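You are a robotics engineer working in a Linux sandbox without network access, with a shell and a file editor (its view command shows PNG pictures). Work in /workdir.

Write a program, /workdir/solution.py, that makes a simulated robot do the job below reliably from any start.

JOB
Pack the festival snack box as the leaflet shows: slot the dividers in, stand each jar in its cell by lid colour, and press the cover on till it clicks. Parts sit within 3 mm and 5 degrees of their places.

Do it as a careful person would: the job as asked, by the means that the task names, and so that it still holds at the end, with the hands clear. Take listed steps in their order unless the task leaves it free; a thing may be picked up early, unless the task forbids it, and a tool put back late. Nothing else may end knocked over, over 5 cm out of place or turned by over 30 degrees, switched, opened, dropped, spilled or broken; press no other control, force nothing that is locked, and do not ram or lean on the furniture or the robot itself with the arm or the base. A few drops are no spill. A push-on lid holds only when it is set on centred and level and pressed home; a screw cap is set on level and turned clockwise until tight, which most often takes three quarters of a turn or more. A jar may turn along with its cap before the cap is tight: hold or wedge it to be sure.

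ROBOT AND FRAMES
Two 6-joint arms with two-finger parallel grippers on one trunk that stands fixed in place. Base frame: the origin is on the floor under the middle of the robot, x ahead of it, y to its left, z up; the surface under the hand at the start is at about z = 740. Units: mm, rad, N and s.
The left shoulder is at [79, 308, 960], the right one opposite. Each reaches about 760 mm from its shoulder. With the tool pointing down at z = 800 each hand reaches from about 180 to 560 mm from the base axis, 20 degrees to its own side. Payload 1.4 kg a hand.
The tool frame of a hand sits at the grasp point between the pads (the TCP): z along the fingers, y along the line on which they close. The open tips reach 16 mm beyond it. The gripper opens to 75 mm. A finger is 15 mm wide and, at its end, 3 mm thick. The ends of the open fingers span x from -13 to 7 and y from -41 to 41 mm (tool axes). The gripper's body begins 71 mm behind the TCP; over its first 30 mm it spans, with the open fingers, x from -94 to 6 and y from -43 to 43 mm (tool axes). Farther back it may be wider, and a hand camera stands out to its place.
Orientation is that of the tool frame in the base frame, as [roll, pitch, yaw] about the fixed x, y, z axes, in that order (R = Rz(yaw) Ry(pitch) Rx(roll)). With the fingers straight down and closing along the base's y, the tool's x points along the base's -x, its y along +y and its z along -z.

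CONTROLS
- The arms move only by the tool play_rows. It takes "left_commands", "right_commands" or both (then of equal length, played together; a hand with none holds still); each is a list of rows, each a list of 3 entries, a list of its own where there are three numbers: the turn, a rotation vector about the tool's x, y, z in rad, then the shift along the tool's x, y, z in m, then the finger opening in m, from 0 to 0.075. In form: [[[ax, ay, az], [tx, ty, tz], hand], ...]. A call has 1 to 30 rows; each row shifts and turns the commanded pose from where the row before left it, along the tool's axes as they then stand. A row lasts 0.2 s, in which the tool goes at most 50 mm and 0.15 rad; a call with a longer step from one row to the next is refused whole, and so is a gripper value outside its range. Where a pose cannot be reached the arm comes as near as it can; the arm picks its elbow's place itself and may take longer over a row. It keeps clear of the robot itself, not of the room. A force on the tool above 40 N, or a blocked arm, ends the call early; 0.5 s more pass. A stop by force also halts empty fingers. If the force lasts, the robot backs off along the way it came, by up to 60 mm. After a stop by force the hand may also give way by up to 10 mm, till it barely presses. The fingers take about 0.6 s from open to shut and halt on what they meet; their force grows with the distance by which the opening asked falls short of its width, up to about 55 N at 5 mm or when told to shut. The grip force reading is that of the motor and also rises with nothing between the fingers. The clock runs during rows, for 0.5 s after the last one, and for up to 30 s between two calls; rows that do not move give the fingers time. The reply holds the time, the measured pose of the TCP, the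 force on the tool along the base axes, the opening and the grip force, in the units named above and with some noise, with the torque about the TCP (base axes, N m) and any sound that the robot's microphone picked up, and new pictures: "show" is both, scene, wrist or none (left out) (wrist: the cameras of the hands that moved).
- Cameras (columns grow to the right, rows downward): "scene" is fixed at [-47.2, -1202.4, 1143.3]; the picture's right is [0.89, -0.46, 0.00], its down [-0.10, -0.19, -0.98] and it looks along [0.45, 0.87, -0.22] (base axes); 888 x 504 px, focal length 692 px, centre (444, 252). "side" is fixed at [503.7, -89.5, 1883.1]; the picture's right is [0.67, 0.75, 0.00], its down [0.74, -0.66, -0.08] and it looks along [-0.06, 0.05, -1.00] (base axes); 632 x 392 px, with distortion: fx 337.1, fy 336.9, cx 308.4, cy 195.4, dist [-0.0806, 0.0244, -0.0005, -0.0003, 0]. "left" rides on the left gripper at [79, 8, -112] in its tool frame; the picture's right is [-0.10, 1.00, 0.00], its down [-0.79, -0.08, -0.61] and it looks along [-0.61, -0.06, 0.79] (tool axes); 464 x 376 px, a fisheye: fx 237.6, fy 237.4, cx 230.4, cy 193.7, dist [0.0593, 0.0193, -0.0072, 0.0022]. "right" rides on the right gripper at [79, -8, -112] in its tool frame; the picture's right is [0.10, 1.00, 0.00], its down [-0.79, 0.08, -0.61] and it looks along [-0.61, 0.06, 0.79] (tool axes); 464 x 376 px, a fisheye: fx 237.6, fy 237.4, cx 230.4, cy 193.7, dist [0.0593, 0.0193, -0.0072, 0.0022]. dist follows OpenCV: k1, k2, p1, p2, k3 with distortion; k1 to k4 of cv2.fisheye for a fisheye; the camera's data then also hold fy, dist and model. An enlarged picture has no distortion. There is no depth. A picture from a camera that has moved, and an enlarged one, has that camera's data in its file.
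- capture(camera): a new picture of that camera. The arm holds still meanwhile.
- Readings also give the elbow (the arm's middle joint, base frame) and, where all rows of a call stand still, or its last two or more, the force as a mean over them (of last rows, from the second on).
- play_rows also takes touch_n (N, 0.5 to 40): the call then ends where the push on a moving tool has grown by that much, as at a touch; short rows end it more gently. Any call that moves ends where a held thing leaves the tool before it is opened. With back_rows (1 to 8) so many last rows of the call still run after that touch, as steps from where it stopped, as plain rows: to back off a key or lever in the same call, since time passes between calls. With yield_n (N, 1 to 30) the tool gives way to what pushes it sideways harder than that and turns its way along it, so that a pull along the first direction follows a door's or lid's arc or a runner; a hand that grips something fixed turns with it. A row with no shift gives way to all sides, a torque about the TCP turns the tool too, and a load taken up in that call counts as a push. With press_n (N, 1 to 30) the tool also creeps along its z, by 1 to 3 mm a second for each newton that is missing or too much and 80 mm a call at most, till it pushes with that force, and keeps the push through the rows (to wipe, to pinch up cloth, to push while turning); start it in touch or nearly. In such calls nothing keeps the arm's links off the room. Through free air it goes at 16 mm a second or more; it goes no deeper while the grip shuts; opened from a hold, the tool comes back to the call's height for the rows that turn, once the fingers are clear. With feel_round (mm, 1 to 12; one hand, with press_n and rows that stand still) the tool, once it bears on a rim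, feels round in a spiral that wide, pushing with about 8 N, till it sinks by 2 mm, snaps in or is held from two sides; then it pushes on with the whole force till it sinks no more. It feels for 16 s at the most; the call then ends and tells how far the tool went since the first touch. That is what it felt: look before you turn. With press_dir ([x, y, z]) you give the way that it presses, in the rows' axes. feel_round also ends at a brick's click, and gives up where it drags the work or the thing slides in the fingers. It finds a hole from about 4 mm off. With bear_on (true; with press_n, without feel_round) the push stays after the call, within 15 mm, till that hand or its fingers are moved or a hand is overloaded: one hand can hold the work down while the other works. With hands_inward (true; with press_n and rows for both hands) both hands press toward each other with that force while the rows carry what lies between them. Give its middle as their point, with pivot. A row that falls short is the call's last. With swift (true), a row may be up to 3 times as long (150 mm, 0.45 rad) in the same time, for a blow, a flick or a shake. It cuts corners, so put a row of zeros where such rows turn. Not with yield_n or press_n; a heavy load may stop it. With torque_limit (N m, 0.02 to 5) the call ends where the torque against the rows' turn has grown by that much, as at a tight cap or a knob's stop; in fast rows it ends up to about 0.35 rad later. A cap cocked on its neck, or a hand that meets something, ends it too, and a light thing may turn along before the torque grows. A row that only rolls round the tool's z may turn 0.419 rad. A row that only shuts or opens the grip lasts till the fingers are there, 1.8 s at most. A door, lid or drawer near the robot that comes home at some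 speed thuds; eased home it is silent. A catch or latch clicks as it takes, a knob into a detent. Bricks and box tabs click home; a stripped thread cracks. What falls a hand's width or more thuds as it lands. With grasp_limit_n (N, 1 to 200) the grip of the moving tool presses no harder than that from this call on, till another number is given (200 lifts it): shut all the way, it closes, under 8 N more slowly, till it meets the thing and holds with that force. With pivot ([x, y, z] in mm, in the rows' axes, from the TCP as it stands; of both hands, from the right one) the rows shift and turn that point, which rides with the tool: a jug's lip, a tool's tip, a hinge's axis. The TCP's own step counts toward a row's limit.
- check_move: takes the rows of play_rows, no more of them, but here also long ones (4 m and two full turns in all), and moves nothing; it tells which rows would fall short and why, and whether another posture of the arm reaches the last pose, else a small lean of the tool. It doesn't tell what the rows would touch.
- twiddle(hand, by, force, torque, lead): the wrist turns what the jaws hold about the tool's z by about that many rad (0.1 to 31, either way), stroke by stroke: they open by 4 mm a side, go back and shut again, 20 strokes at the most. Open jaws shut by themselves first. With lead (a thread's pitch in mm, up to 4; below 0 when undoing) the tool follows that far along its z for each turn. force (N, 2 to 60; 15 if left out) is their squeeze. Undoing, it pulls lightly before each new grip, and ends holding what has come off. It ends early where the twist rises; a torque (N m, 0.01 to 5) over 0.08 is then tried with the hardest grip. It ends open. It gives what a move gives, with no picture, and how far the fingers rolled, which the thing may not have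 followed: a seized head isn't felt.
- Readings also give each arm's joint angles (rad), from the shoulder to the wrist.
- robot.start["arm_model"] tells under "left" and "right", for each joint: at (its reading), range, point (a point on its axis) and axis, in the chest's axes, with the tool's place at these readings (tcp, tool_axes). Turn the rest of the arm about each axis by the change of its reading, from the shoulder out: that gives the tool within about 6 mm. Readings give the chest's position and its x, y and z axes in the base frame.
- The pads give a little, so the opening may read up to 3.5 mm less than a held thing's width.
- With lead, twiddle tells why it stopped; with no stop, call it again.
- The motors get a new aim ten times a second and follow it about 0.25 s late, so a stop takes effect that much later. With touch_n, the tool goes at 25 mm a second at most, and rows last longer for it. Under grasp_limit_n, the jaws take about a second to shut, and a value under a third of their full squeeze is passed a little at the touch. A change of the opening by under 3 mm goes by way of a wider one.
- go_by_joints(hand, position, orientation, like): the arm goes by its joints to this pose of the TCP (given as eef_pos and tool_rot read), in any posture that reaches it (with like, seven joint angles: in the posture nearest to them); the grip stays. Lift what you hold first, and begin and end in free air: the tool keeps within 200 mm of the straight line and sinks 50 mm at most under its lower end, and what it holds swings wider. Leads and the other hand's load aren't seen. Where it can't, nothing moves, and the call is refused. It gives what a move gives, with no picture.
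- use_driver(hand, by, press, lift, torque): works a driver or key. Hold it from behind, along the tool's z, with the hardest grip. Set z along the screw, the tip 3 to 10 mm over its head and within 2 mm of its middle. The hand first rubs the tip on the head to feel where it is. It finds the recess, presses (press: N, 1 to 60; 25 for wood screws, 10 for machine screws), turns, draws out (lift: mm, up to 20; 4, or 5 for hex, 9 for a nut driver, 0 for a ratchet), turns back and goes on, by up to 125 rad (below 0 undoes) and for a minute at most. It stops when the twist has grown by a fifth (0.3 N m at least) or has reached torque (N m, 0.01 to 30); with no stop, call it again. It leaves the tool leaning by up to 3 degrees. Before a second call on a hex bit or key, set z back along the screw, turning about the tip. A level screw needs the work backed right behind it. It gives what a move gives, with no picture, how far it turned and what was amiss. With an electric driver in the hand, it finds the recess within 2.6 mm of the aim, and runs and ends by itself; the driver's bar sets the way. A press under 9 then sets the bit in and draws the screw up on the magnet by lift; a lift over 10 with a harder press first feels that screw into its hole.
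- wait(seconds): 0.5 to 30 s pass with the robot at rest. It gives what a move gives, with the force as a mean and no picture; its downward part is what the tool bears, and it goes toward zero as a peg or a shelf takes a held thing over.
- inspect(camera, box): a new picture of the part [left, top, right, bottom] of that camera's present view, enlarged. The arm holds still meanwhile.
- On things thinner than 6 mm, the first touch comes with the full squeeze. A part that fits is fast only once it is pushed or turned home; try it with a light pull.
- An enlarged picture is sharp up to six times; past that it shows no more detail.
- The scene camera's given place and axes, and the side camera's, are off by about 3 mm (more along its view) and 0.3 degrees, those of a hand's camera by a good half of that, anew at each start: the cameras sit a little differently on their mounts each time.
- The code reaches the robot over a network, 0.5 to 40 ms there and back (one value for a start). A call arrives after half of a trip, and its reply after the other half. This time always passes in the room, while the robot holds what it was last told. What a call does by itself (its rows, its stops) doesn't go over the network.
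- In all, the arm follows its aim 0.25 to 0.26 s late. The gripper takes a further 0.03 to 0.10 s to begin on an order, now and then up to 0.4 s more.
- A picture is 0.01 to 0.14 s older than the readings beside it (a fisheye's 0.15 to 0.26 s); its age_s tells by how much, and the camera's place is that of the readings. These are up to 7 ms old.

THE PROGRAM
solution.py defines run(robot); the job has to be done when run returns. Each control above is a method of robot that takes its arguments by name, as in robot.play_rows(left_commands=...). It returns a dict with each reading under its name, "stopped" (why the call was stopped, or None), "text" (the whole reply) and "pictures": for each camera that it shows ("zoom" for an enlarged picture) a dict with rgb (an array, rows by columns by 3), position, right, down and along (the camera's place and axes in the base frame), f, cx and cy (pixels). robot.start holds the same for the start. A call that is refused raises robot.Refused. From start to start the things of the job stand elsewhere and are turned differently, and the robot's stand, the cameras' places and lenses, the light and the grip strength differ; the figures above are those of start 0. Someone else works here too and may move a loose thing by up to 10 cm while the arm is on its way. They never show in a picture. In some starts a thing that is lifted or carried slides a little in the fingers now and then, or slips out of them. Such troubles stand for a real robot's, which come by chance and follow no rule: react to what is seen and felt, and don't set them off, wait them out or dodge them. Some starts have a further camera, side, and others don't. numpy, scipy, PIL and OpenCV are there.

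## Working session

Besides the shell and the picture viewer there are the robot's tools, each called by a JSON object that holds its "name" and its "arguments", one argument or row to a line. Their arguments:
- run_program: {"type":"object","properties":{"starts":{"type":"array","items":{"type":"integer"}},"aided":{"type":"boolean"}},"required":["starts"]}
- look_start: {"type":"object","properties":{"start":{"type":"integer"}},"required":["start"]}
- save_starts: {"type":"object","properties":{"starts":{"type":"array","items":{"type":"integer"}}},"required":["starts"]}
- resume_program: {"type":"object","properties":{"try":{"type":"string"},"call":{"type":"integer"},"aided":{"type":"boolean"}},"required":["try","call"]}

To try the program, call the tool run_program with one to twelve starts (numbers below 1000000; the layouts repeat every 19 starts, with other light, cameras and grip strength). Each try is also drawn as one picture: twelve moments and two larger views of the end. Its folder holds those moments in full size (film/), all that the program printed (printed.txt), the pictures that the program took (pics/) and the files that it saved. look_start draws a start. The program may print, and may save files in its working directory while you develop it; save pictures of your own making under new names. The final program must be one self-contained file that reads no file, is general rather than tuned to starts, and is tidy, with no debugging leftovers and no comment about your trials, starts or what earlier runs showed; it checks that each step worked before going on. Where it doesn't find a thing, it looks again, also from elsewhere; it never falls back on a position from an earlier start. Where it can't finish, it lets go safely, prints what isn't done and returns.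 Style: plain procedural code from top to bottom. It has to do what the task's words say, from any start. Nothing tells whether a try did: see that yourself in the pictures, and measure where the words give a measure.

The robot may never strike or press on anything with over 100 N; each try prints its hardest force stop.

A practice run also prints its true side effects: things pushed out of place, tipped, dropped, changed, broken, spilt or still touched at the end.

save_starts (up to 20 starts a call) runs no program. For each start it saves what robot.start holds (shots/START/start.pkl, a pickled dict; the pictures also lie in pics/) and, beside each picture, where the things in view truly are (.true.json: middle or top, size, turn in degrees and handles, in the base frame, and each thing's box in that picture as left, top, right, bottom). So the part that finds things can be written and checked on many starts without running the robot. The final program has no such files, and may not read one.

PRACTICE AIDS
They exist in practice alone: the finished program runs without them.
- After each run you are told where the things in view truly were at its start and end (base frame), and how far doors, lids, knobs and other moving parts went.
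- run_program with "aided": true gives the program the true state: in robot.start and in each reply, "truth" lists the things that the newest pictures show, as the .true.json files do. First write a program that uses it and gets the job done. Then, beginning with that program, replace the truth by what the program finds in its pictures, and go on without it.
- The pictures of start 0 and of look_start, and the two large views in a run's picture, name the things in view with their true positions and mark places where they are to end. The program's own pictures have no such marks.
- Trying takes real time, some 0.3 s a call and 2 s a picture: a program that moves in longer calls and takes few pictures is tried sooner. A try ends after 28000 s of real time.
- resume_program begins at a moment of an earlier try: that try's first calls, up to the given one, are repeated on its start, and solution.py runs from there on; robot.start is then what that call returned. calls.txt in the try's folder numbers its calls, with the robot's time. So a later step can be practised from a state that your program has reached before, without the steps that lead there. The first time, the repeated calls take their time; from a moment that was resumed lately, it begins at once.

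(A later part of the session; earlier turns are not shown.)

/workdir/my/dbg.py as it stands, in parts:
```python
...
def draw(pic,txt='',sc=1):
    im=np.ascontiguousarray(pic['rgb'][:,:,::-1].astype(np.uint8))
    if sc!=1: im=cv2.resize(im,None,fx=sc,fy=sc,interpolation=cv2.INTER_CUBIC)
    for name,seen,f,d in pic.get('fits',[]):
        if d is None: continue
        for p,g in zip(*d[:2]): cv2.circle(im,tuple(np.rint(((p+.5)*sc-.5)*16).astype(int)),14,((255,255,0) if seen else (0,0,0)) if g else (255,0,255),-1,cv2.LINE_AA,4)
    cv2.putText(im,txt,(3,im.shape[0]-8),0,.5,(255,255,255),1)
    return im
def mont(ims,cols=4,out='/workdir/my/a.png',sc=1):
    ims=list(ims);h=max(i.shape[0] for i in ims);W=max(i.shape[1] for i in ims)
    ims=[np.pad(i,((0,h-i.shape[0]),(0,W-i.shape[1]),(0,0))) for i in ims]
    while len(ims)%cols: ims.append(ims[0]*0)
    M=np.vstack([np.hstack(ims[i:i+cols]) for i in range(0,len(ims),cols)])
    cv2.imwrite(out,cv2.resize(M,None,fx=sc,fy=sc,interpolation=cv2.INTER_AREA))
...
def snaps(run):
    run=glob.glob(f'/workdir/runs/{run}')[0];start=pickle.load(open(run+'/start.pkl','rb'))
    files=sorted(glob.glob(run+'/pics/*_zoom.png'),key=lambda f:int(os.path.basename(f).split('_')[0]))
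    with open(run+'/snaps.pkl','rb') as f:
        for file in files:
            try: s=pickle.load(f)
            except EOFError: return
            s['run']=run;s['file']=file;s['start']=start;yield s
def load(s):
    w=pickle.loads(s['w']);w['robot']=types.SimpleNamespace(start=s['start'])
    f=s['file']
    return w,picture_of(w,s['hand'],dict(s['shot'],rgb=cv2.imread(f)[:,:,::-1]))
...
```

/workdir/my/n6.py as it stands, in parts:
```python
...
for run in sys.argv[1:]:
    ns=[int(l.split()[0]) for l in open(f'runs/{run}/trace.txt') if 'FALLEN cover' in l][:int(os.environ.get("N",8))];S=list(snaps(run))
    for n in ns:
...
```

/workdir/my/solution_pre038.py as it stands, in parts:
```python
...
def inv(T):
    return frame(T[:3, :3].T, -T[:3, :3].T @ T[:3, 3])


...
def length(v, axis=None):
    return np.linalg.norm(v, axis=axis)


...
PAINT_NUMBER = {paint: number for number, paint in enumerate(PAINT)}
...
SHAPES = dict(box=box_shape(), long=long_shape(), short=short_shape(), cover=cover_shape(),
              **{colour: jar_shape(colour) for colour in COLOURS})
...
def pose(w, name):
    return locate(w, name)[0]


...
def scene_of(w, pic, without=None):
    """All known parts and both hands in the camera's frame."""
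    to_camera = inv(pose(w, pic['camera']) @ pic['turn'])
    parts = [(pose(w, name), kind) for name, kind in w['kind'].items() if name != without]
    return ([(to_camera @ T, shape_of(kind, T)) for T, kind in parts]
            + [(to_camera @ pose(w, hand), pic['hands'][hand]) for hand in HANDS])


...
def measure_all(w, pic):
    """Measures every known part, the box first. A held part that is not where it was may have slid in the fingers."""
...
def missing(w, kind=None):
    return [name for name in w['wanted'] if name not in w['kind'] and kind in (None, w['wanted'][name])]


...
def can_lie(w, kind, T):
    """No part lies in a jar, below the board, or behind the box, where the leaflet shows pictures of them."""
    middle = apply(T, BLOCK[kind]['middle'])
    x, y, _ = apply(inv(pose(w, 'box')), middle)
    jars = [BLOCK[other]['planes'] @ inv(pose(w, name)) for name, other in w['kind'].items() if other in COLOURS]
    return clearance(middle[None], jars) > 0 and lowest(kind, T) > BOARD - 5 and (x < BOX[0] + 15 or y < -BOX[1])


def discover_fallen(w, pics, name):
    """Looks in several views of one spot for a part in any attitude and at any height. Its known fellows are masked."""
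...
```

```bash
cd /workdir && cat > my/n8.py <<'E'
exec(open('/workdir/my/dbg.py').read())
run='038_start131';S=list(snaps(run));ims=[]
for n in (81,):
    pics=[]
    for s in [s for s in S if s['n']<=n][-3:]:
        w,pic=load(s);measure_all(w,pic);pic['eye']=pose(w,pic['camera'])@pic['turn'];pic['scene']=scene_of(w,pic);pics.append(pic)
    discover_fallen(w,pics,'long 1');B=inv(pose(w,'box'))
    top=sorted(w['tried'],key=lambda t:-t[0])[:2]
    print([(round(float(t[1]),2),int(t[2]),(B@t[3])[:3].round(2).tolist()) for t in top])
    for t in top:
        for pic,d in zip(pics,t[4]):
            ims.append(draw(dict(pic,fits=[('x',True,None,d)]),'',1))
mont(ims,3)
E
python my/n8.py
```

```text
[(0.89, 174, [[0.0, 0.08, -1.0, 74.26], [-1.0, -0.0, -0.0, 1.18], [-0.0, 1.0, 0.08, 3.7]]), (0.7, 347, [[0.03, 0.93, 0.38, -104.62], [-1.0, 0.03, 0.01, -13.13], [-0.0, -0.38, 0.93, -0.04]])]
```

View /workdir/my/a.png

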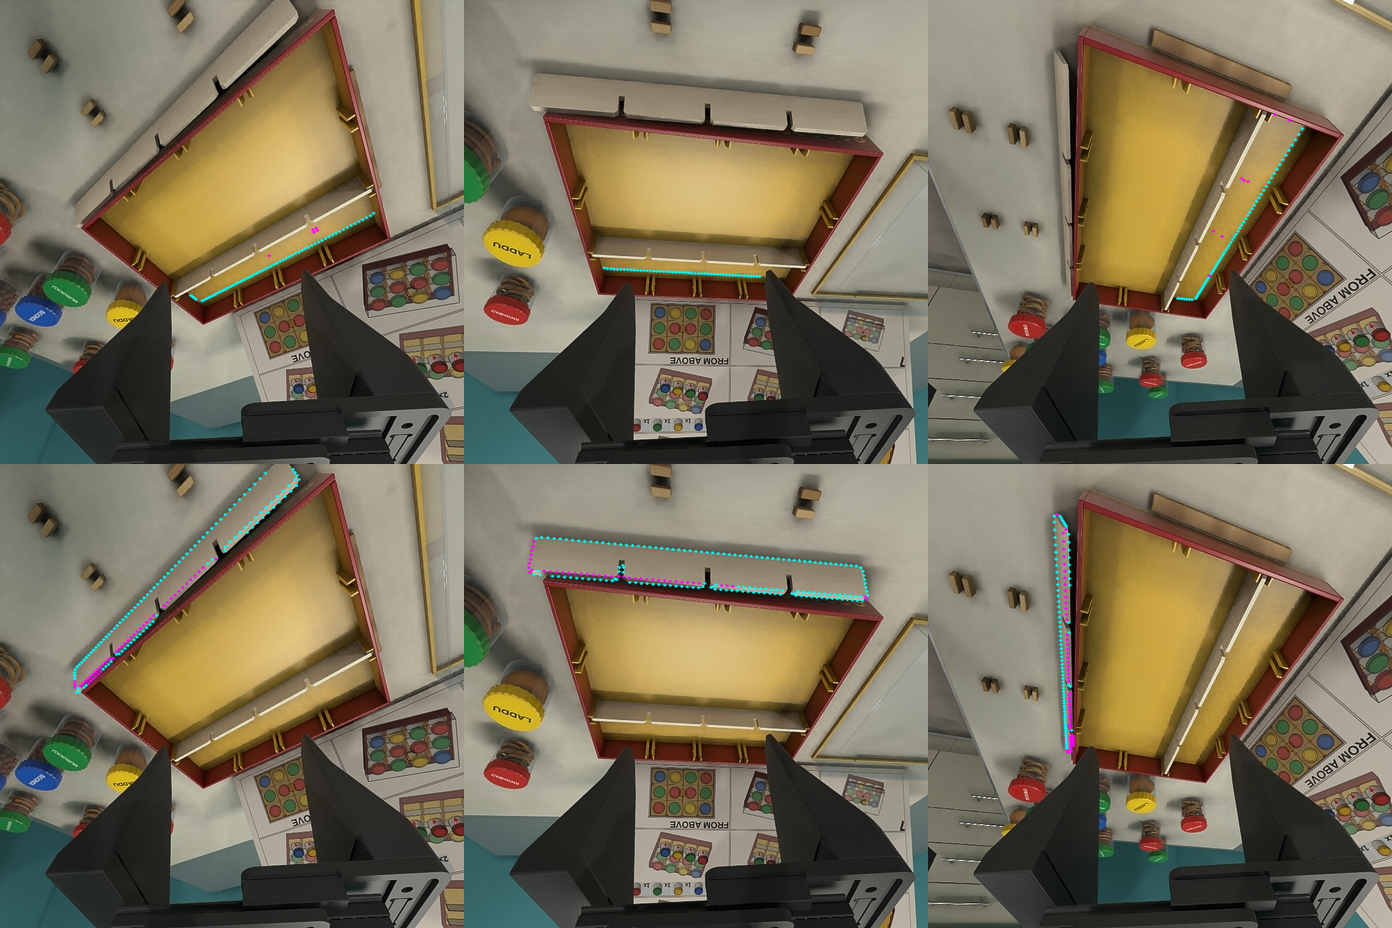

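```bash
cd /workdir && grep -E "FALLEN long" runs/02[5-9]*/trace.txt runs/03*/trace.txt | sed 's/runs\///; s/\/trace.txt//; s/\.0\b//g' | cut -c1-190; ls my/*.py | tr '\n' ' '
```

```text
025_start24:92 FALLEN long 0 False [(0.74, 409, [21, 60, 24]), (0.73, 401, [21, 60, 24])] 36
025_start24:92 FALLEN long 1 False [(0.74, 409, [21, 60, 24]), (0.73, 401, [21, 60, 24])] 39
025_start24:98 FALLEN long 0 [-195.9   -6.1   -1.4][ 49.7 -49.5 -79.8] [(0.73, 417, [-172, -0, 1]), (0.79, 234, [-196, -6, -1])] 38
025_start24:98 FALLEN long 1 [-107.9   -3.4   -1. ][-25.2  25.1 -87.6] [(0.73, 417, [-172, -0, 1]), (0.83, 179, [-78, -6, -5])] 38
025_start24:115 FALLEN long 0 False [(0.77, 448, [-172, -0, 1]), (0.78, 236, [-196, -3, -1])] 43
025_start24:121 FALLEN long 0 False [(0.75, 438, [-174, -0, 0]), (0.71, 347, [-167, -0, 2])] 48
025_start24:127 FALLEN long 0 False [(0.72, 381, [22, 60, 24]), (0.68, 364, [20, 60, 26])] 46
025_start24:134 FALLEN long 0 False [(0.65, 172, [-213, -148, -2]), (0.54, 166, [-224, -152, -8])] 49
025_start24:141 FALLEN long 0 False [(0.64, 177, [-213, 169, -2]), (0.5, 139, [-186, 164, 3])] 34
025_start24:148 FALLEN long 0 False [(0.63, 137, [29, 36, 7]), (0.62, 135, [28, 31, 7])] 40
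025_start24:155 FALLEN long 0 False [(0.73, 154, [23, 60, 21]), (0.69, 153, [-79, 278, 7])] 41
025_start24:162 FALLEN long 0 False [(0.67, 171, [-110, -476, -13]), (0.64, 164, [-109, -448, -8])] 36
025_start24:168 FALLEN long 0 False [(0.46, 138, [31, -452, 45]), (0.45, 77, [105, -396, 41])] 41
025_start24:175 FALLEN long 0 False [(0.73, 189, [-97, 440, -1]), (0.66, 177, [-103, 412, 1])] 36
025_start24:182 FALLEN long 0 False [(0.68, 175, [20, -443, -7]), (0.87, 53, [19, 86, 35])] 40
025_start24:195 FALLEN long 0 False [(0.75, 435, [-172, -0, 2]), (0.78, 235, [-196, -3, -1])] 34
025_start24:195 FALLEN long 1 False [(0.75, 435, [-172, -0, 2]), (0.78, 235, [-196, -3, -1])] 32
025_start24:201 FALLEN long 0 [-173.9   -0.1    0. ][  0.   -0.  -89.9] [(0.89, 378, [-174, 0, 0]), (0.88, 377, [-173, -0, 0])] 30
025_start24:201 FALLEN long 1 [-195.5   -4.7    1.5][ 69.3 -69.2 -69.2] [(0.79, 275, [-196, -5, -1]), (0.76, 265, [-223, -2, 4])] 29
025_start24:352 FALLEN long 1 [-108.6   -4.4   -0.3][-27.8  28.  -86.6] [(0.8, 222, [-109, -4, -0]), (0.76, 198, [-109, -3, 0])] 31
025_start24:360 FALLEN long 0 [39.5  1.1  4. ][-0.   0.  89.9] [(0.9, 483, [40, 1, 5]), (0.9, 479, [41, -0, 4])] 31
025_start24:371 FALLEN long 1 False [(0.93, 140, [13, 61, 26]), (0.74, 317, [-108, 5, -1])] 34
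025_start24:377 FALLEN long 1 False [(0.81, 207, [-78, 6, -5]), (0.76, 203, [-108, -3, -0])] 32
025_start24:383 FALLEN long 1 [39.9  2.9  4. ][ -0.   -0.  -89.8] [(0.9, 402, [40, 3, 5]), (0.94, 326, [40, 3, 6])] 35
026_start19:48 FALLEN long 1 [-126.5   -2.3    1.3][-60.3  60.4 -74.6] [(0.98, 217, [-127, -2, 1]), (0.98, 204, [-127, -2, 2])] 31
026_start19:85 FALLEN long 1 [-126.   -57.4    1.5][-69.9  68.3 -68.3] [(1, 197, [-126, -57, -1]), (1, 190, [-126, -57, 0])] 45
026_start19:100 FALLEN long 1 [-106.5    5.    -1.1][20.  21.7 87.8] [(0.67, 284, [-106, 5, -1]), (0.52, 261, [-91, 18, -9])] 46
026_start19:112 FALLEN long 1 False [(0.54, 73, [110, 43, 4]), (0.26, 108, [148, 71, 5])] 35
026_start19:118 FALLEN long 1 False [(0.66, 286, [-90, -6, -8]), (0.74, 155, [-78, -6, -7])] 30
026_start19:124 FALLEN long 1 False [(0.6, 197, [140, 52, -12]), (0.53, 200, [90, -8, 34])] 29
026_start19:130 FALLEN long 1 False [(0.75, 149, [26, -10, 8]), (0.62, 153, [25, -10, 8])] 34
026_start19:137 FALLEN long 1 False [(0.64, 134, [-99, 413, 2]), (0.5, 128, [-99, 414, -9])] 38
026_start19:144 FALLEN long 1 False [(0.19, 111, [87, -34, 16]), (0.17, 147, [24, -24, 11])] 34
026_start19:151 FALLEN long 1 False [(0.44, 150, [99, 234, 13]), (0.36, 238, [95, 231, 9])] 29
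026_start19:158 FALLEN long 1 False [(0.37, 120, [102, -117, 54]), (0.39, 86, [120, -136, 61])] 30
026_start19:164 FALLEN long 1 False [(0.84, 134, [27, -11, 8]), (0.66, 130, [26, -13, 9])] 30
026_start19:171 FALLEN long 1 False [(0.52, 87, [-85, 324, 3]), (0.45, 129, [-113, 324, 1])] 31
026_start19:178 FALLEN long 1 False [(0.23, 138, [-75, -438, -3]), (0.23, 93, [-73, -438, -2])] 29
026_start22:69 FALLEN long 1 [-132.6    5.4    8.9][-0.1  0.1 90. ] [(0.93, 443, [-133, 5, 9]), (0.93, 443, [-133, 5, 9])] 33
026_start24:85 FALLEN long 0 False [(0.9, 139, [-127, -1, -0]), (0.9, 138, [-127, -1, 1])] 33
026_start24:91 FALLEN long 0 False [(0.81, 200, [-79, 6, -6]), (0.9, 132, [-127, -1, 1])] 45
026_start24:97 FALLEN long 0 [-127.5   -0.9    1.5][-69.3  69.3 -69.3] [(0.97, 283, [-127, -1, 0]), (0.97, 236, [-127, -1, 1])] 52
026_start24:108 FALLEN long 0 False [(0.89, 213, [-124, -61, -7]), (0.97, 120, [-126, -61, 1])] 35
026_start24:114 FALLEN long 0 [-106.4   -2.9    1.1][-22.5  22.1 -87. ] [(0.98, 121, [-127, -61, -0]), (0.97, 120, [-127, -61, 1])] 30
026_start24:125 FALLEN long 0 [-126.6  -60.9    1.5][-70.1  68.  -68. ] [(0.93, 243, [-125, -61, -6]), (0.99, 168, [-127, -61, 1])] 30
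026_start24:136 FALLEN long 0 False [(0.74, 149, [-78, 6, -6]), (0.49, 277, [-106, 6, -3])] 33
026_start24:142 FALLEN long 0 [-106.1    4.8   -0.8][-27.7  25.4 -87.2] [(0.83, 221, [-78, 6, -5]), (0.69, 204, [-106, 5, -1])] 39
026_start31:67 FALLEN long 1 [-127.6   -5.     1.5][-69.5  69.  -69. ] [(0.95, 197, [-128, -5, 0]), (0.95, 192, [-128, -5, 1])] 33
026_start31:78 FALLEN long 1 [40.5  1.6 12. ][-24.9 -26.2  87.8] [(0.94, 231, [41, 2, 12]), (0.99, 172, [-127, -62, 2])] 48
026_start31:99 FALLEN long 1 [-128.3  -62.     1.5][-70.   68.1 -68.1] [(0.99, 166, [-128, -62, 1]), (0.99, 165, [-128, -62, 1])] 44
027_start24:87 FALLEN long 0 [-126.8   -0.9    1.5][-69.3  69.3 -69.3] [(0.97, 335, [-127, -1, 1]), (0.97, 335, [-127, -1, 1])] 35
027_start24:97 FALLEN long 0 [-126.9   -3.5    1.5][-69.3  69.3 -69.3] [(0.96, 339, [-127, -3, 1]), (0.96, 339, [-127, -3, 1])] 29
027_start24:107 FALLEN long 0 [-126.7   -0.5    1.5][-69.3  69.3 -69.3] [(0.97, 329, [-127, -0, 1]), (0.97, 329, [-127, -0, 1])] 28
027_start24:117 FALLEN long 0 [-126.9   -4.2    1.5][-69.3  69.3 -69.3] [(0.97, 344, [-127, -4, 1]), (0.97, 344, [-127, -4, 1])] 29
027_start24:127 FALLEN long 0 [-126.6   -0.6    1.5][-69.3  69.3 -69.3] [(0.97, 329, [-127, -1, 1]), (0.97, 329, [-127, -1, 1])] 34
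027_start24:137 FALLEN long 0 [-127.1   -5.2    1.5][-69.2  69.3 -69.3] [(0.97, 340, [-127, -5, 1]), (0.97, 340, [-127, -5, 1])] 39
027_start24:147 FALLEN long 0 [-126.6    3.3    1.5][-69.3  69.3 -69.3] [(0.97, 328, [-127, 3, 1]), (0.97, 328, [-127, 3, 1])] 29
027_start24:157 FALLEN long 0 [-126.5    6.3    1.5][-69.3  69.3 -69.3] [(0.99, 337, [-126, 6, 1]), (0.99, 337, [-126, 6, 1])] 30
027_start24:167 FALLEN long 0 [-126.6   21.8    1.5][-69.3  69.3 -69.3] [(0.99, 346, [-127, 22, 1]), (0.99, 346, [-127, 22, 1])] 28
027_start24:211 FALLEN long 0 [-39.4 379.6  38.5][-76.2 -58.3  57.9] [(0.98, 391, [-39, 380, 38]), (0.98, 391, [-39, 380, 38])] 30
031_start76:68 FALLEN long 0 [-164.     5.3    0.3][-51.3  51.1 -79.4] [(0.8, 360, [-164, 5, 0]), (0.78, 351, [-164, 5, 0])] 166
031_start76:86 FALLEN long 0 [-163.1    6.2    1.3][51.6 47.8 76.4] [(0.8, 354, [-163, 6, 1]), (0.79, 353, [-163, 6, 1])] 34
031_start77:65 FALLEN long 1 [-137.9   -6.1   10.9][ 79.9 -54.2 -52.5] [(1, 437, [-138, -6, 11]), (1, 437, [-138, -6, 11])] 153
031_start79:70 FALLEN long 1 [-127.1    7.6    1.5][-69.2  69.4 -69.4] [(0.95, 338, [-127, 8, 1]), (0.95, 335, [-127, 8, 1])] 171
031_start79:84 FALLEN long 1 [-127.6  -35.6    1.5][-69.2  69.4 -69.4] [(0.99, 346, [-128, -36, 1]), (0.99, 345, [-128, -36, 1])] 40
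031_start80:47 FALLEN long 0 [-169.9   -3.8    8.1][  0.5  -0.3 -90.2] [(0.93, 418, [-170, -4, 8]), (0.93, 417, [-170, -4, 8])] 136
031_start81:49 FALLEN long 1 [-175.5    0.1   11. ][ 83.  -82.7 -59.2] [(0.98, 441, [-175, 0, 11]), (0.98, 430, [-176, 0, 12])] 176
031_start82:66 FALLEN long 1 [-133.1   -1.5    9.4][ -0.1   0.3 -90.3] [(0.95, 515, [-133, -1, 9]), (0.94, 513, [-133, -1, 9])] 163
031_start83:73 FALLEN long 1 [-133.    -1.3    8.6][ 0.   0.2 90. ] [(0.96, 542, [-133, -1, 9]), (0.96, 542, [-133, -1, 9])] 171
031_start86:65 FALLEN long 1 [-127.    -3.5    1.5][-69.3  69.3 -69.3] [(0.99, 343, [-127, -3, 1]), (0.99, 343, [-127, -3, 1])] 163
031_start86:79 FALLEN long 1 [-127.1   41.7    1.5][-69.3  69.3 -69.3] [(1, 351, [-127, 42, 1]), (1, 351, [-127, 42, 1])] 42
031_start87:48 FALLEN long 0 [-165.6   -3.4    1.9][-57.6  58.  -75.9] [(0.89, 222, [-166, -3, 2]), (0.89, 220, [-165, -3, 2])] 172
031_start87:98 FALLEN long 0 [-164.4   -0.8    9.5][69.4 61.8 65.9] [(0.97, 437, [-164, -1, 9]), (0.97, 433, [-164, -1, 9])] 37
031_start91:70 FALLEN long 1 [-132.2   -2.2    9.6][ -0.1   0.3 -89.9] [(0.93, 506, [-132, -2, 10]), (0.92, 503, [-132, -2, 10])] 159
031_start92:53 FALLEN long 0 [-166.2   -2.     1.7][-57.3  57.6 -75.8] [(0.93, 220, [-166, -2, 2]), (0.92, 218, [-166, -2, 1])] 132
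031_start92:85 FALLEN long 0 [-107.4   -3.8    1.4][ 53.3 -52.9 -78.1] [(0.99, 427, [-107, -4, 1]), (0.99, 426, [-107, -4, 1])] 32
031_start94:47 FALLEN long 0 [-169.7   -2.2    8.4][ 0.3  0.2 90. ] [(0.96, 492, [-170, -2, 8]), (0.81, 428, [-175, -2, 8])] 170
033_start107:47 FALLEN long 0 [-171.    -3.3    8.6][ 0.  -0.5 90. ] [(0.92, 478, [-171, -3, 9]), (0.91, 471, [-171, -3, 9])] 167
033_start107:84 FALLEN long 1 [-126.7   -3.4    1.5][-69.3  69.2 -69.2] [(0.96, 336, [-127, -3, 1]), (0.96, 335, [-127, -3, 1])] 207
033_start107:94 FALLEN long 1 [-126.7  -51.4    1.5][-69.7  68.6 -68.6] [(0.99, 346, [-127, -51, 1]), (0.99, 346, [-127, -51, 1])] 128
033_start107:118 FALLEN long 1 [-126.6  -50.9    1.5][-69.7  68.6 -68.6] [(1, 340, [-127, -51, 1]), (1, 339, [-127, -51, 1])] 234
033_start107:147 FALLEN long 1 [-126.6  -51.1    1.5][-70.   68.1 -68.1] [(0.99, 341, [-127, -51, 1]), (0.99, 341, [-127, -51, 1])] 119
033_start107:174 FALLEN long 1 [-126.5  -51.5    1.5][-70.   68.1 -68.1] [(0.99, 340, [-126, -51, 1]), (0.99, 340, [-126, -51, 1])] 128
033_start107:194 FALLEN long 1 [-126.2  -65.3    9.5][-79.5  76.9 -60.6] [(1, 330, [-126, -65, 10]), (1, 330, [-126, -65, 10])] 116
033_start107:206 FALLEN long 1 [-126.9  -55.2    1.5][-69.9  68.3 -68.3] [(0.97, 292, [-127, -55, 1]), (0.97, 292, [-127, -55, 1])] 123
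033_start107:221 FALLEN long 1 [-128.   -19.     1.5][-69.9  68.3 -68.3] [(0.95, 319, [-128, -19, 1]), (0.95, 318, [-128, -19, 1])] 116
033_start107:236 FALLEN long 1 [-128.9  -11.1    1.5][-69.6  68.7 -68.7] [(0.94, 309, [-129, -11, 2]), (0.94, 308, [-129, -11, 2])] 61
033_start107:251 FALLEN long 1 [-129.    36.1    1.5][69.3 69.2 69.2] [(0.98, 340, [-129, 36, 2]), (0.98, 339, [-129, 36, 2])] 83
033_start107:267 FALLEN long 1 False [(0.53, 264, [-223, 20, -12]), (0.38, 339, [-215, 18, -4])] 112
033_start107:273 FALLEN long 1 [-122.6   42.2    2.3][-61.9  59.2 -72.7] [(0.99, 316, [-123, 42, 2]), (0.99, 314, [-123, 42, 2])] 100
033_start107:289 FALLEN long 1 [-128.6   40.     2.8][-65.8  58.8 -68.9] [(1, 345, [-129, 40, 3]), (1, 345, [-129, 40, 3])] 52
033_start108:52 FALLEN long 0 [-141.1  -13.1    8.4][  0.5  -0.4 -89.5] [(0.91, 250, [-141, -13, 8]), (0.91, 249, [-141, -13, 8])] 173
033_start108:58 FALLEN long 0 [-140.7  -13.5    8.3][  0.3  -0.2 -89.7] [(0.94, 475, [-141, -14, 8]), (0.94, 475, [-141, -14, 8])] 213
033_start108:58 FALLEN long 1 False [(0.61, 140, [-76, 6, -5]), (0.51, 281, [-218, -19, 11])] 157
033_start108:64 FALLEN long 1 False [(0.66, 141, [-78, 7, -6]), (0.5, 157, [-84, 7, -8])] 132
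033_start108:70 FALLEN long 1 False [(0.58, 215, [-109, -1, 1]), (0.56, 159, [-84, 6, -7])] 192
033_start108:76 FALLEN long 1 False [(0.6, 181, [97, 52, 25]), (0.6, 128, [76, 0, 3])] 158
033_start108:83 FALLEN long 1 False [(0.66, 243, [-221, -174, -2]), (0.58, 353, [-216, -176, -3])] 86
033_start108:90 FALLEN long 1 False [(0.56, 283, [-81, 292, 2]), (0.46, 157, [-99, 412, 4])] 101
033_start108:97 FALLEN long 1 False [(0.53, 93, [107, 13, -16]), (0.48, 116, [94, -3, 8])] 95
033_start108:104 FALLEN long 1 False [(0.63, 170, [98, 231, 15]), (0.46, 225, [96, 235, 6])] 91
033_start108:111 FALLEN long 1 False [(0.59, 205, [-216, -287, -1]), (0.71, 71, [135, -96, 42])] 146
033_start108:117 FALLEN long 1 False [(0.23, 67, [101, -265, 16]), (0.17, 48, [-62, -385, 20])] 54
033_start108:124 FALLEN long 1 False [(0.49, 113, [-84, 325, 2]), (0.4, 121, [111, 287, -8])] 111
033_start108:131 FALLEN long 1 False [(0.67, 40, [113, -56, 40]), (0.4, 56, [161, 83, 12])] 57
033_start108:148 FALLEN long 0 [-137.6  -17.5    5.8][  3.2   1.6 -87.2] [(0.9, 480, [-138, -18, 6]), (0.9, 480, [-138, -18, 6])] 55
033_start108:148 FALLEN long 1 False [(0.57, 250, [-101, -6, -4]), (0.48, 273, [-226, -75, -8])] 90
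033_start108:154 FALLEN long 1 False [(0.6, 263, [-100, -6, -5]), (0.54, 208, [-88, 2, -10])] 96
033_start108:160 FALLEN long 1 [-126.7   -2.9    1.1][-60.4  57.  -72.5] [(0.96, 177, [-127, -3, 1]), (0.96, 175, [-127, -3, 2])] 134
033_start108:605 FALLEN long 1 [-52.6  21.7  33.5][ 12.   -5.9 -86.4] [(0.81, 160, [-53, 22, 34]), (0.37, 148, [-76, 23, 54])] 36
033_start108:676 FALLEN long 1 False [(0.54, 148, [-71, -1, -6]), (0.4, 168, [-45, -2, 4])] 37
033_start108:682 FALLEN long 1 False [(0.53, 131, [103, -8, 18]), (0.49, 195, [129, 62, -11])] 42
033_start108:688 FALLEN long 1 False [(0.62, 131, [-75, 5, -4]), (0.48, 285, [-108, -2, -0])] 36
033_start108:694 FALLEN long 1 [ 46.  166.   38.1][-74.2  56.4 -55.9] [(1, 279, [46, 166, 38]), (1, 279, [46, 166, 38])] 28
033_start109:47 FALLEN long 1 [-175.4   -1.9   11.2][ 84.2 -83.6 -58.4] [(0.99, 436, [-175, -2, 11]), (0.99, 433, [-175, -2, 11])] 167
033_start109:80 FALLEN long 1 [-174.6   -3.8   11. ][ 83.8 -83.3 -58.6] [(0.97, 427, [-175, -4, 11]), (0.97, 428, [-175, -4, 11])] 191
033_start109:95 FALLEN long 1 [-85.9 186.8  39. ][-87.5  21.8 -21.8] [(0.96, 305, [-86, 187, 39]), (0.96, 305, [-86, 187, 39])] 174
033_start110:47 FALLEN long 0 [-169.4   -1.8    8.7][ 0.6  0.3 90.1] [(0.95, 491, [-169, -2, 9]), (0.95, 490, [-169, -2, 9])] 176
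033_start110:81 FALLEN long 1 [-131.4   -1.6    9. ][ 0.2 -0.  90. ] [(0.95, 519, [-131, -2, 9]), (0.95, 519, [-131, -2, 9])] 188
033_start111:52 FALLEN long 0 [-165.    -1.7    1.1][-52.7  52.9 -78.4] [(0.94, 221, [-165, -2, 1]), (0.94, 220, [-165, -2, 2])] 175
033_start111:84 FALLEN long 0 [-169.9   -1.4    9.3][-67.1  64.5 -69.3] [(1, 438, [-170, -1, 9]), (1, 438, [-170, -1, 9])] 200
033_start112:47 FALLEN long 0 [-169.7   -3.3    9.1][  0.1   0.4 -90. ] [(0.93, 477, [-170, -3, 9]), (0.93, 476, [-170, -3, 9])] 173
033_start112:79 FALLEN long 1 [-127.4   -4.2    1.5][-69.3  69.2 -69.2] [(0.97, 339, [-127, -4, 1]), (0.97, 338, [-127, -4, 1])] 220
033_start112:89 FALLEN long 1 [-127.   -50.6    1.5][-69.5  68.9 -68.9] [(1, 350, [-127, -51, 1]), (1, 350, [-127, -51, 1])] 76
033_start112:112 FALLEN long 1 [-128.6  -51.1    1.5][-69.8  68.5 -68.5] [(0.99, 361, [-129, -51, 2]), (0.99, 361, [-129, -51, 2])] 226
033_start112:138 FALLEN long 1 [-128.2  -87.3    1.5][-69.4  69.  -69. ] [(1, 332, [-128, -87, 2]), (1, 332, [-128, -87, 2])] 148
033_start112:150 FALLEN long 1 [-128.3  -37.6    1.5][-70.   68.2 -68.2] [(0.99, 363, [-128, -38, 1]), (0.99, 362, [-128, -38, 1])] 131
033_start112:165 FALLEN long 1 [-129.9    9.1    1.5][-69.8  68.4 -68.4] [(0.98, 356, [-130, 9, 1]), (0.98, 355, [-130, 9, 1])] 113
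033_start113:47 FALLEN long 0 [-165.9   -1.8    1.5][57.3 57.1 76.1] [(0.97, 229, [-166, -2, 2]), (0.96, 228, [-166, -2, 1])] 178
033_start113:84 FALLEN long 0 [-145.6   24.     9.4][-71.1  59.7 -63.2] [(1, 420, [-146, 24, 9]), (1, 419, [-146, 24, 9])] 209
033_start114:48 FALLEN long 1 [-127.    -2.1    1.5][-69.3  69.3 -69.3] [(0.97, 340, [-127, -2, 1]), (0.97, 340, [-127, -2, 1])] 178
033_start114:101 FALLEN long 1 [-127.2  -47.5    1.5][-69.4  69.1 -69.1] [(0.99, 336, [-127, -48, 1]), (0.99, 335, [-127, -48, 1])] 188
033_start114:129 FALLEN long 1 [-124.3  -10.4    1.1][-60.6  59.  -73.5] [(0.99, 310, [-124, -10, 1]), (0.99, 309, [-124, -10, 1])] 220
033_start114:143 FALLEN long 1 [-126.8  -52.8    1.5][-69.5  68.9 -68.9] [(0.98, 323, [-127, -53, 1]), (0.98, 323, [-127, -53, 1])] 153
033_start115:51 FALLEN long 1 [-175.1   -0.3   11.2][ 84.  -83.9 -58.7] [(0.89, 398, [-175, -0, 11]), (0.85, 383, [-174, -0, 8])] 182
033_start115:85 FALLEN long 1 [-177.     2.5   10.7][ 82.9 -82.9 -59.5] [(0.85, 385, [-177, 2, 11]), (0.82, 370, [-176, 2, 7])] 225
033_start117:49 FALLEN long 0 [-170.3    5.2    9.1][-0.1  0.1 90. ] [(0.91, 430, [-170, 5, 9]), (0.91, 430, [-170, 5, 9])] 180
033_start117:83 FALLEN long 1 [-131.3    6.4    8.6][-0.   0.2 89.7] [(0.91, 429, [-131, 6, 9]), (0.91, 429, [-131, 6, 9])] 225
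033_start119:50 FALLEN long 1 [-107.3    6.    -2. ][-27.8  28.6 -86.5] [(0.81, 177, [-79, 6, -4]), (0.76, 184, [-107, 6, -2])] 183
033_start119:78 FALLEN long 1 [-153.5   -1.8    0.8][ 49.5 -49.  -80. ] [(0.9, 395, [-154, -2, 1]), (0.8, 165, [-78, 6, -6])] 151
033_start119:104 FALLEN long 1 [-137.8   -5.    11.1][ 83.5 -82.6 -58.8] [(0.99, 445, [-138, -5, 11]), (0.98, 433, [-138, -5, 12])] 102
033_start121:66 FALLEN long 0 [-151.4   -0.8   22.9][ 87.3 -66.  -39. ] [(0.96, 326, [-151, -1, 23]), (0.96, 324, [-152, -1, 23])] 174
033_start121:95 FALLEN long 0 [-165.5   -3.7    8. ][ 75.7 -57.4 -52.2] [(1, 449, [-165, -4, 8]), (1, 447, [-165, -4, 8])] 173
033_start121:109 FALLEN long 0 [-153.4   -4.3   10.4][ 78.2 -57.5 -55.4] [(1, 434, [-153, -4, 10]), (1, 432, [-153, -4, 10])] 190
038_start131:69 FALLEN long 1 False [(0.54, 284, [-224, -0, -14]), (0.63, 106, [28, -4, 22])] 91
038_start131:75 FALLEN long 1 False [(0.7, 194, [-105, -13, 0]), (0.63, 167, [-84, -13, 1])] 30
038_start131:81 FALLEN long 1 [74.3  1.2  5.5][ 69.3 -69.2 -69.2] [(0.89, 174, [74, 1, 4]), (0.7, 347, [-105, -13, -0])] 65
038_start131:87 FALLEN long 1 False [(0.7, 152, [48, -1, -2]), (0.6, 182, [75, 0, 3])] 64
038_start131:93 FALLEN long 1 [74.2  1.6  5.5][ 69.3 -69.3 -69.3] [(0.81, 172, [74, 2, 4]), (0.7, 350, [-105, -13, -0])] 39
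038_start135:61 FALLEN long 1 [-132.8   -2.1    9.6][ -0.    0.4 -90.2] [(0.94, 519, [-133, -2, 10]), (0.94, 519, [-133, -2, 10])] 68
038_start136:48 FALLEN long 0 False [(0.63, 336, [-28, 29, 21]), (0.62, 335, [-28, 29, 21])] 42
038_start136:54 FALLEN long 0 [-27.4  28.5  20.1][ 6.5 -6.7 89.1] [(0.75, 337, [-27, 29, 20]), (0.74, 334, [-27, 29, 20])] 86
038_start149:82 FALLEN long 1 [-129.3   -1.8    1.5][69.3 69.3 69.3] [(0.98, 344, [-129, -2, 1]), (0.98, 344, [-129, -2, 1])] 70
038_start149:96 FALLEN long 1 [-129.6   43.9    1.5][69.1 69.5 69.5] [(0.98, 346, [-130, 44, 1]), (0.98, 345, [-130, 44, 1])] 76
my/acc.py my/ba.py my/c1.py my/cal.py my/cov.py my/dbg.py my/dev.py my/disc.py my/e1.py my/e10.py my/e11.py my/e12.py my/e13.py my/e14.py my/e15.py my/e2.py my/e3.py my/e4.py my/e5.py my/e6.py my/e7.py my/e8.py my/e9.py my/ed.py my/fake.py my/fall.py my/kin.py my/l1.py my/l2.py my/m1.py my/m10.py my/m11.py my/m12.py my/m13.py my/m14.py my/m15.py my/m16.py my/m2.py my/m3.py my/m4.py my/m5.py my/m6.py my/m7.py my/m8.py my/m9.py my/mc.py my/mc2.py my/mont.py my/mv0.py my/mv1.py my/n1.py my/n2.py my/n3.py my/n4.py my/n5.py my/n6.py my/n7.py my/n8.py my/names.py my/pl.py my/plantest.py my/rec.py my/show.py my/solution_pre034.py my/solution_pre038.py my/solution_run032.py my/t.py my/track.py my/tri.py my/tshort.py my/vis.py my/x1.py my/x10.py my/x11.py my/x5.py my/x6.py my/x7.py my/x8.py my/x9.py 
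```

```bash
cd /workdir && cat > my/n9.py <<'E'
exec(open('/workdir/my/dbg.py').read())
cv2.setNumThreads(1)
SHAPES['leaning long']=[dict(p,paint=PAINT_NUMBER['ivory']) for p in SHAPES['long']]
_so=shape_of
def shape_of(kind,T):
    return SHAPES['leaning long'] if kind=='long' and .7<T[2,2]<.96 else _so(kind,T)
for arg in sys.argv[1:]:
    run,ns=arg.split(':');S=list(snaps(run))
    for n in map(int,ns.split(',')):
        pics=[]
        for s in [s for s in S if s['n']<=n][-3:]:
            w,pic=load(s);measure_all(w,pic);pic['eye']=pose(w,pic['camera'])@pic['turn'];pic['scene']=scene_of(w,pic);pics.append(pic)
        if not len(w.get('area',[])): w['area']=np.zeros((0,3))
        name=missing(w,'long')[-1]
        t0=time.time();discover_fallen(w,pics,name);B=inv(pose(w,'box'));ok=name in w['kind'];w['kind'].pop(name,None)
        out=[]
        for t in sorted(w['tried'],key=lambda t:-t[0]):
            if can_lie(w,'long',t[3]) and all(length((t[3]-o[3])[:3,3])>8 for o in out): out.append(t)
        def top(f):
            z=f['marks'][:,2];return int(f['good'][z>27.5].sum()),int(f['good'][z<.5].sum())
        print(run,n,ok,[(round(float(t[1]),2),int(t[2]),top(t[5]),(B@t[3])[:3,3].round().astype(int).tolist(),round(float(t[3][2,2]),2)) for t in out[:3]],round(time.time()-t0),flush=True)
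E
export OMP_NUM_THREADS=1 OPENBLAS_NUM_THREADS=1
python my/n9.py 038_start131:69,75,81,87,93 038_start136:48,54 033_start119:50,78 > /tmp/a.txt 2>&1 &
python my/n9.py 033_start108:64,70,76,83,90,111,688 026_start19:100 026_start24:142 > /tmp/b.txt 2>&1; wait; cat /tmp/a.txt /tmp/b.txt
```

```text
038_start131 69 True [(0.92, 388, (160, 171), [-105, -13, 1], 0.93), (0.55, 124, (105, 0), [-83, -1, 0], 0.9), (0.49, 186, (162, 0), [-79, -12, 10], -0.34)] 27
038_start131 75 False [(0.7, 194, (0, 171), [-105, -13, 0], 0.54), (0.62, 167, (95, 0), [-81, 4, 1], 0.87), (0.5, 324, (129, 169), [-105, -2, 1], 0.93)] 26
038_start131 81 True [(0.87, 287, (81, 169), [-105, -13, 0], 0.93), (0.89, 174, (0, 161), [74, 1, 4], 0.08), (0.56, 172, (149, 0), [47, -1, 2], 0.08)] 27
038_start131 87 False [(0.7, 152, (145, 0), [48, -1, -2], 0.17), (0.6, 182, (0, 158), [75, 0, 3], -0.0), (0.49, 164, (145, 0), [46, 4, 9], -0.18)] 28
038_start131 93 True [(0.89, 296, (88, 170), [-105, -13, 0], 0.93), (0.81, 172, (0, 159), [74, 2, 4], 0.09), (0.68, 125, (101, 0), [47, -1, 6], -0.11)] 27
038_start136 48 False [(0.63, 336, (225, 70), [-28, 29, 21], 0.99), (0.5, 197, (114, 52), [-14, 30, 21], 0.9), (0.42, 62, (55, 0), [102, 29, -2], 1.0)] 27
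038_start136 54 True [(0.75, 336, (238, 50), [-27, 29, 20], 0.99), (0.58, 231, (106, 92), [-27, 34, 47], 0.82), (0.56, 111, (89, 0), [96, 0, 14], 0.97)] 27
033_start119 50 True [(0.71, 274, (124, 114), [-107, 7, -2], 0.82), (0.25, 221, (99, 102), [-220, 52, 33], -0.41), (0.19, 220, (97, 109), [-194, 51, 21], 0.41)] 26
033_start119 78 True [(0.9, 395, (149, 167), [-154, -2, 1], 0.45), (0.64, 357, (157, 152), [-178, -2, 13], -0.45), (0.55, 345, (148, 169), [-108, 6, -1], 0.8)] 26
033_start108 64 False [(0.58, 267, (119, 114), [-108, 6, -1], 0.79), (0.25, 199, (162, 19), [-186, -62, -3], 0.03), (0.2, 124, (3, 114), [-111, -3, 2], 0.3)] 26
033_start108 70 False [(0.49, 247, (113, 114), [-108, -1, -1], 0.81), (0.51, 90, (68, 4), [-140, 9, 35], 0.95), (0.41, 236, (99, 114), [-221, 8, 17], 1.0)] 26
033_start108 76 True [(0.72, 203, (102, 37), [98, 44, 29], 0.81), (0.68, 210, (113, 0), [101, 23, 16], 0.9), (0.6, 128, (0, 121), [76, 0, 3], -0.13)] 27
033_start108 83 False [(0.58, 353, (172, 153), [-216, -176, -3], 1.0), (0.53, 72, (45, 2), [100, 5, 18], 0.97), (0.28, 66, (59, 0), [96, 7, 4], 0.88)] 26
033_start108 90 False [(0.61, 165, (70, 65), [-92, 300, 15], 0.8), (0.46, 157, (131, 2), [-99, 412, 4], -0.17), (0.36, 159, (1, 141), [-99, 440, -1], 0.25)] 27
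033_start108 111 False [(0.59, 205, (91, 85), [-216, -287, -1], 1.0), (0.54, 247, (110, 120), [-217, -289, 29], 0.97), (0.54, 226, (130, 76), [-220, -281, 17], 0.98)] 26
033_start108 688 False [(0.55, 315, (117, 171), [-108, 6, -1], 0.82), (0.59, 91, (82, 0), [-35, 8, 16], 1.0), (0.21, 194, (7, 171), [-110, -8, -1], -0.0)] 26
026_start19 100 False [(0.27, 269, (76, 132), [-127, -55, 2], 0.01), (0.25, 229, (121, 74), [-99, -53, 2], -0.02), (0.28, 109, (10, 91), [-169, 227, 14], 0.8)] 26
026_start24 142 False [(0.56, 261, (147, 72), [-132, -6, 8], -0.39), (0.38, 246, (65, 155), [-107, -4, -3], 0.39), (0.25, 189, (148, 24), [-186, -61, 0], -0.05)] 25
```

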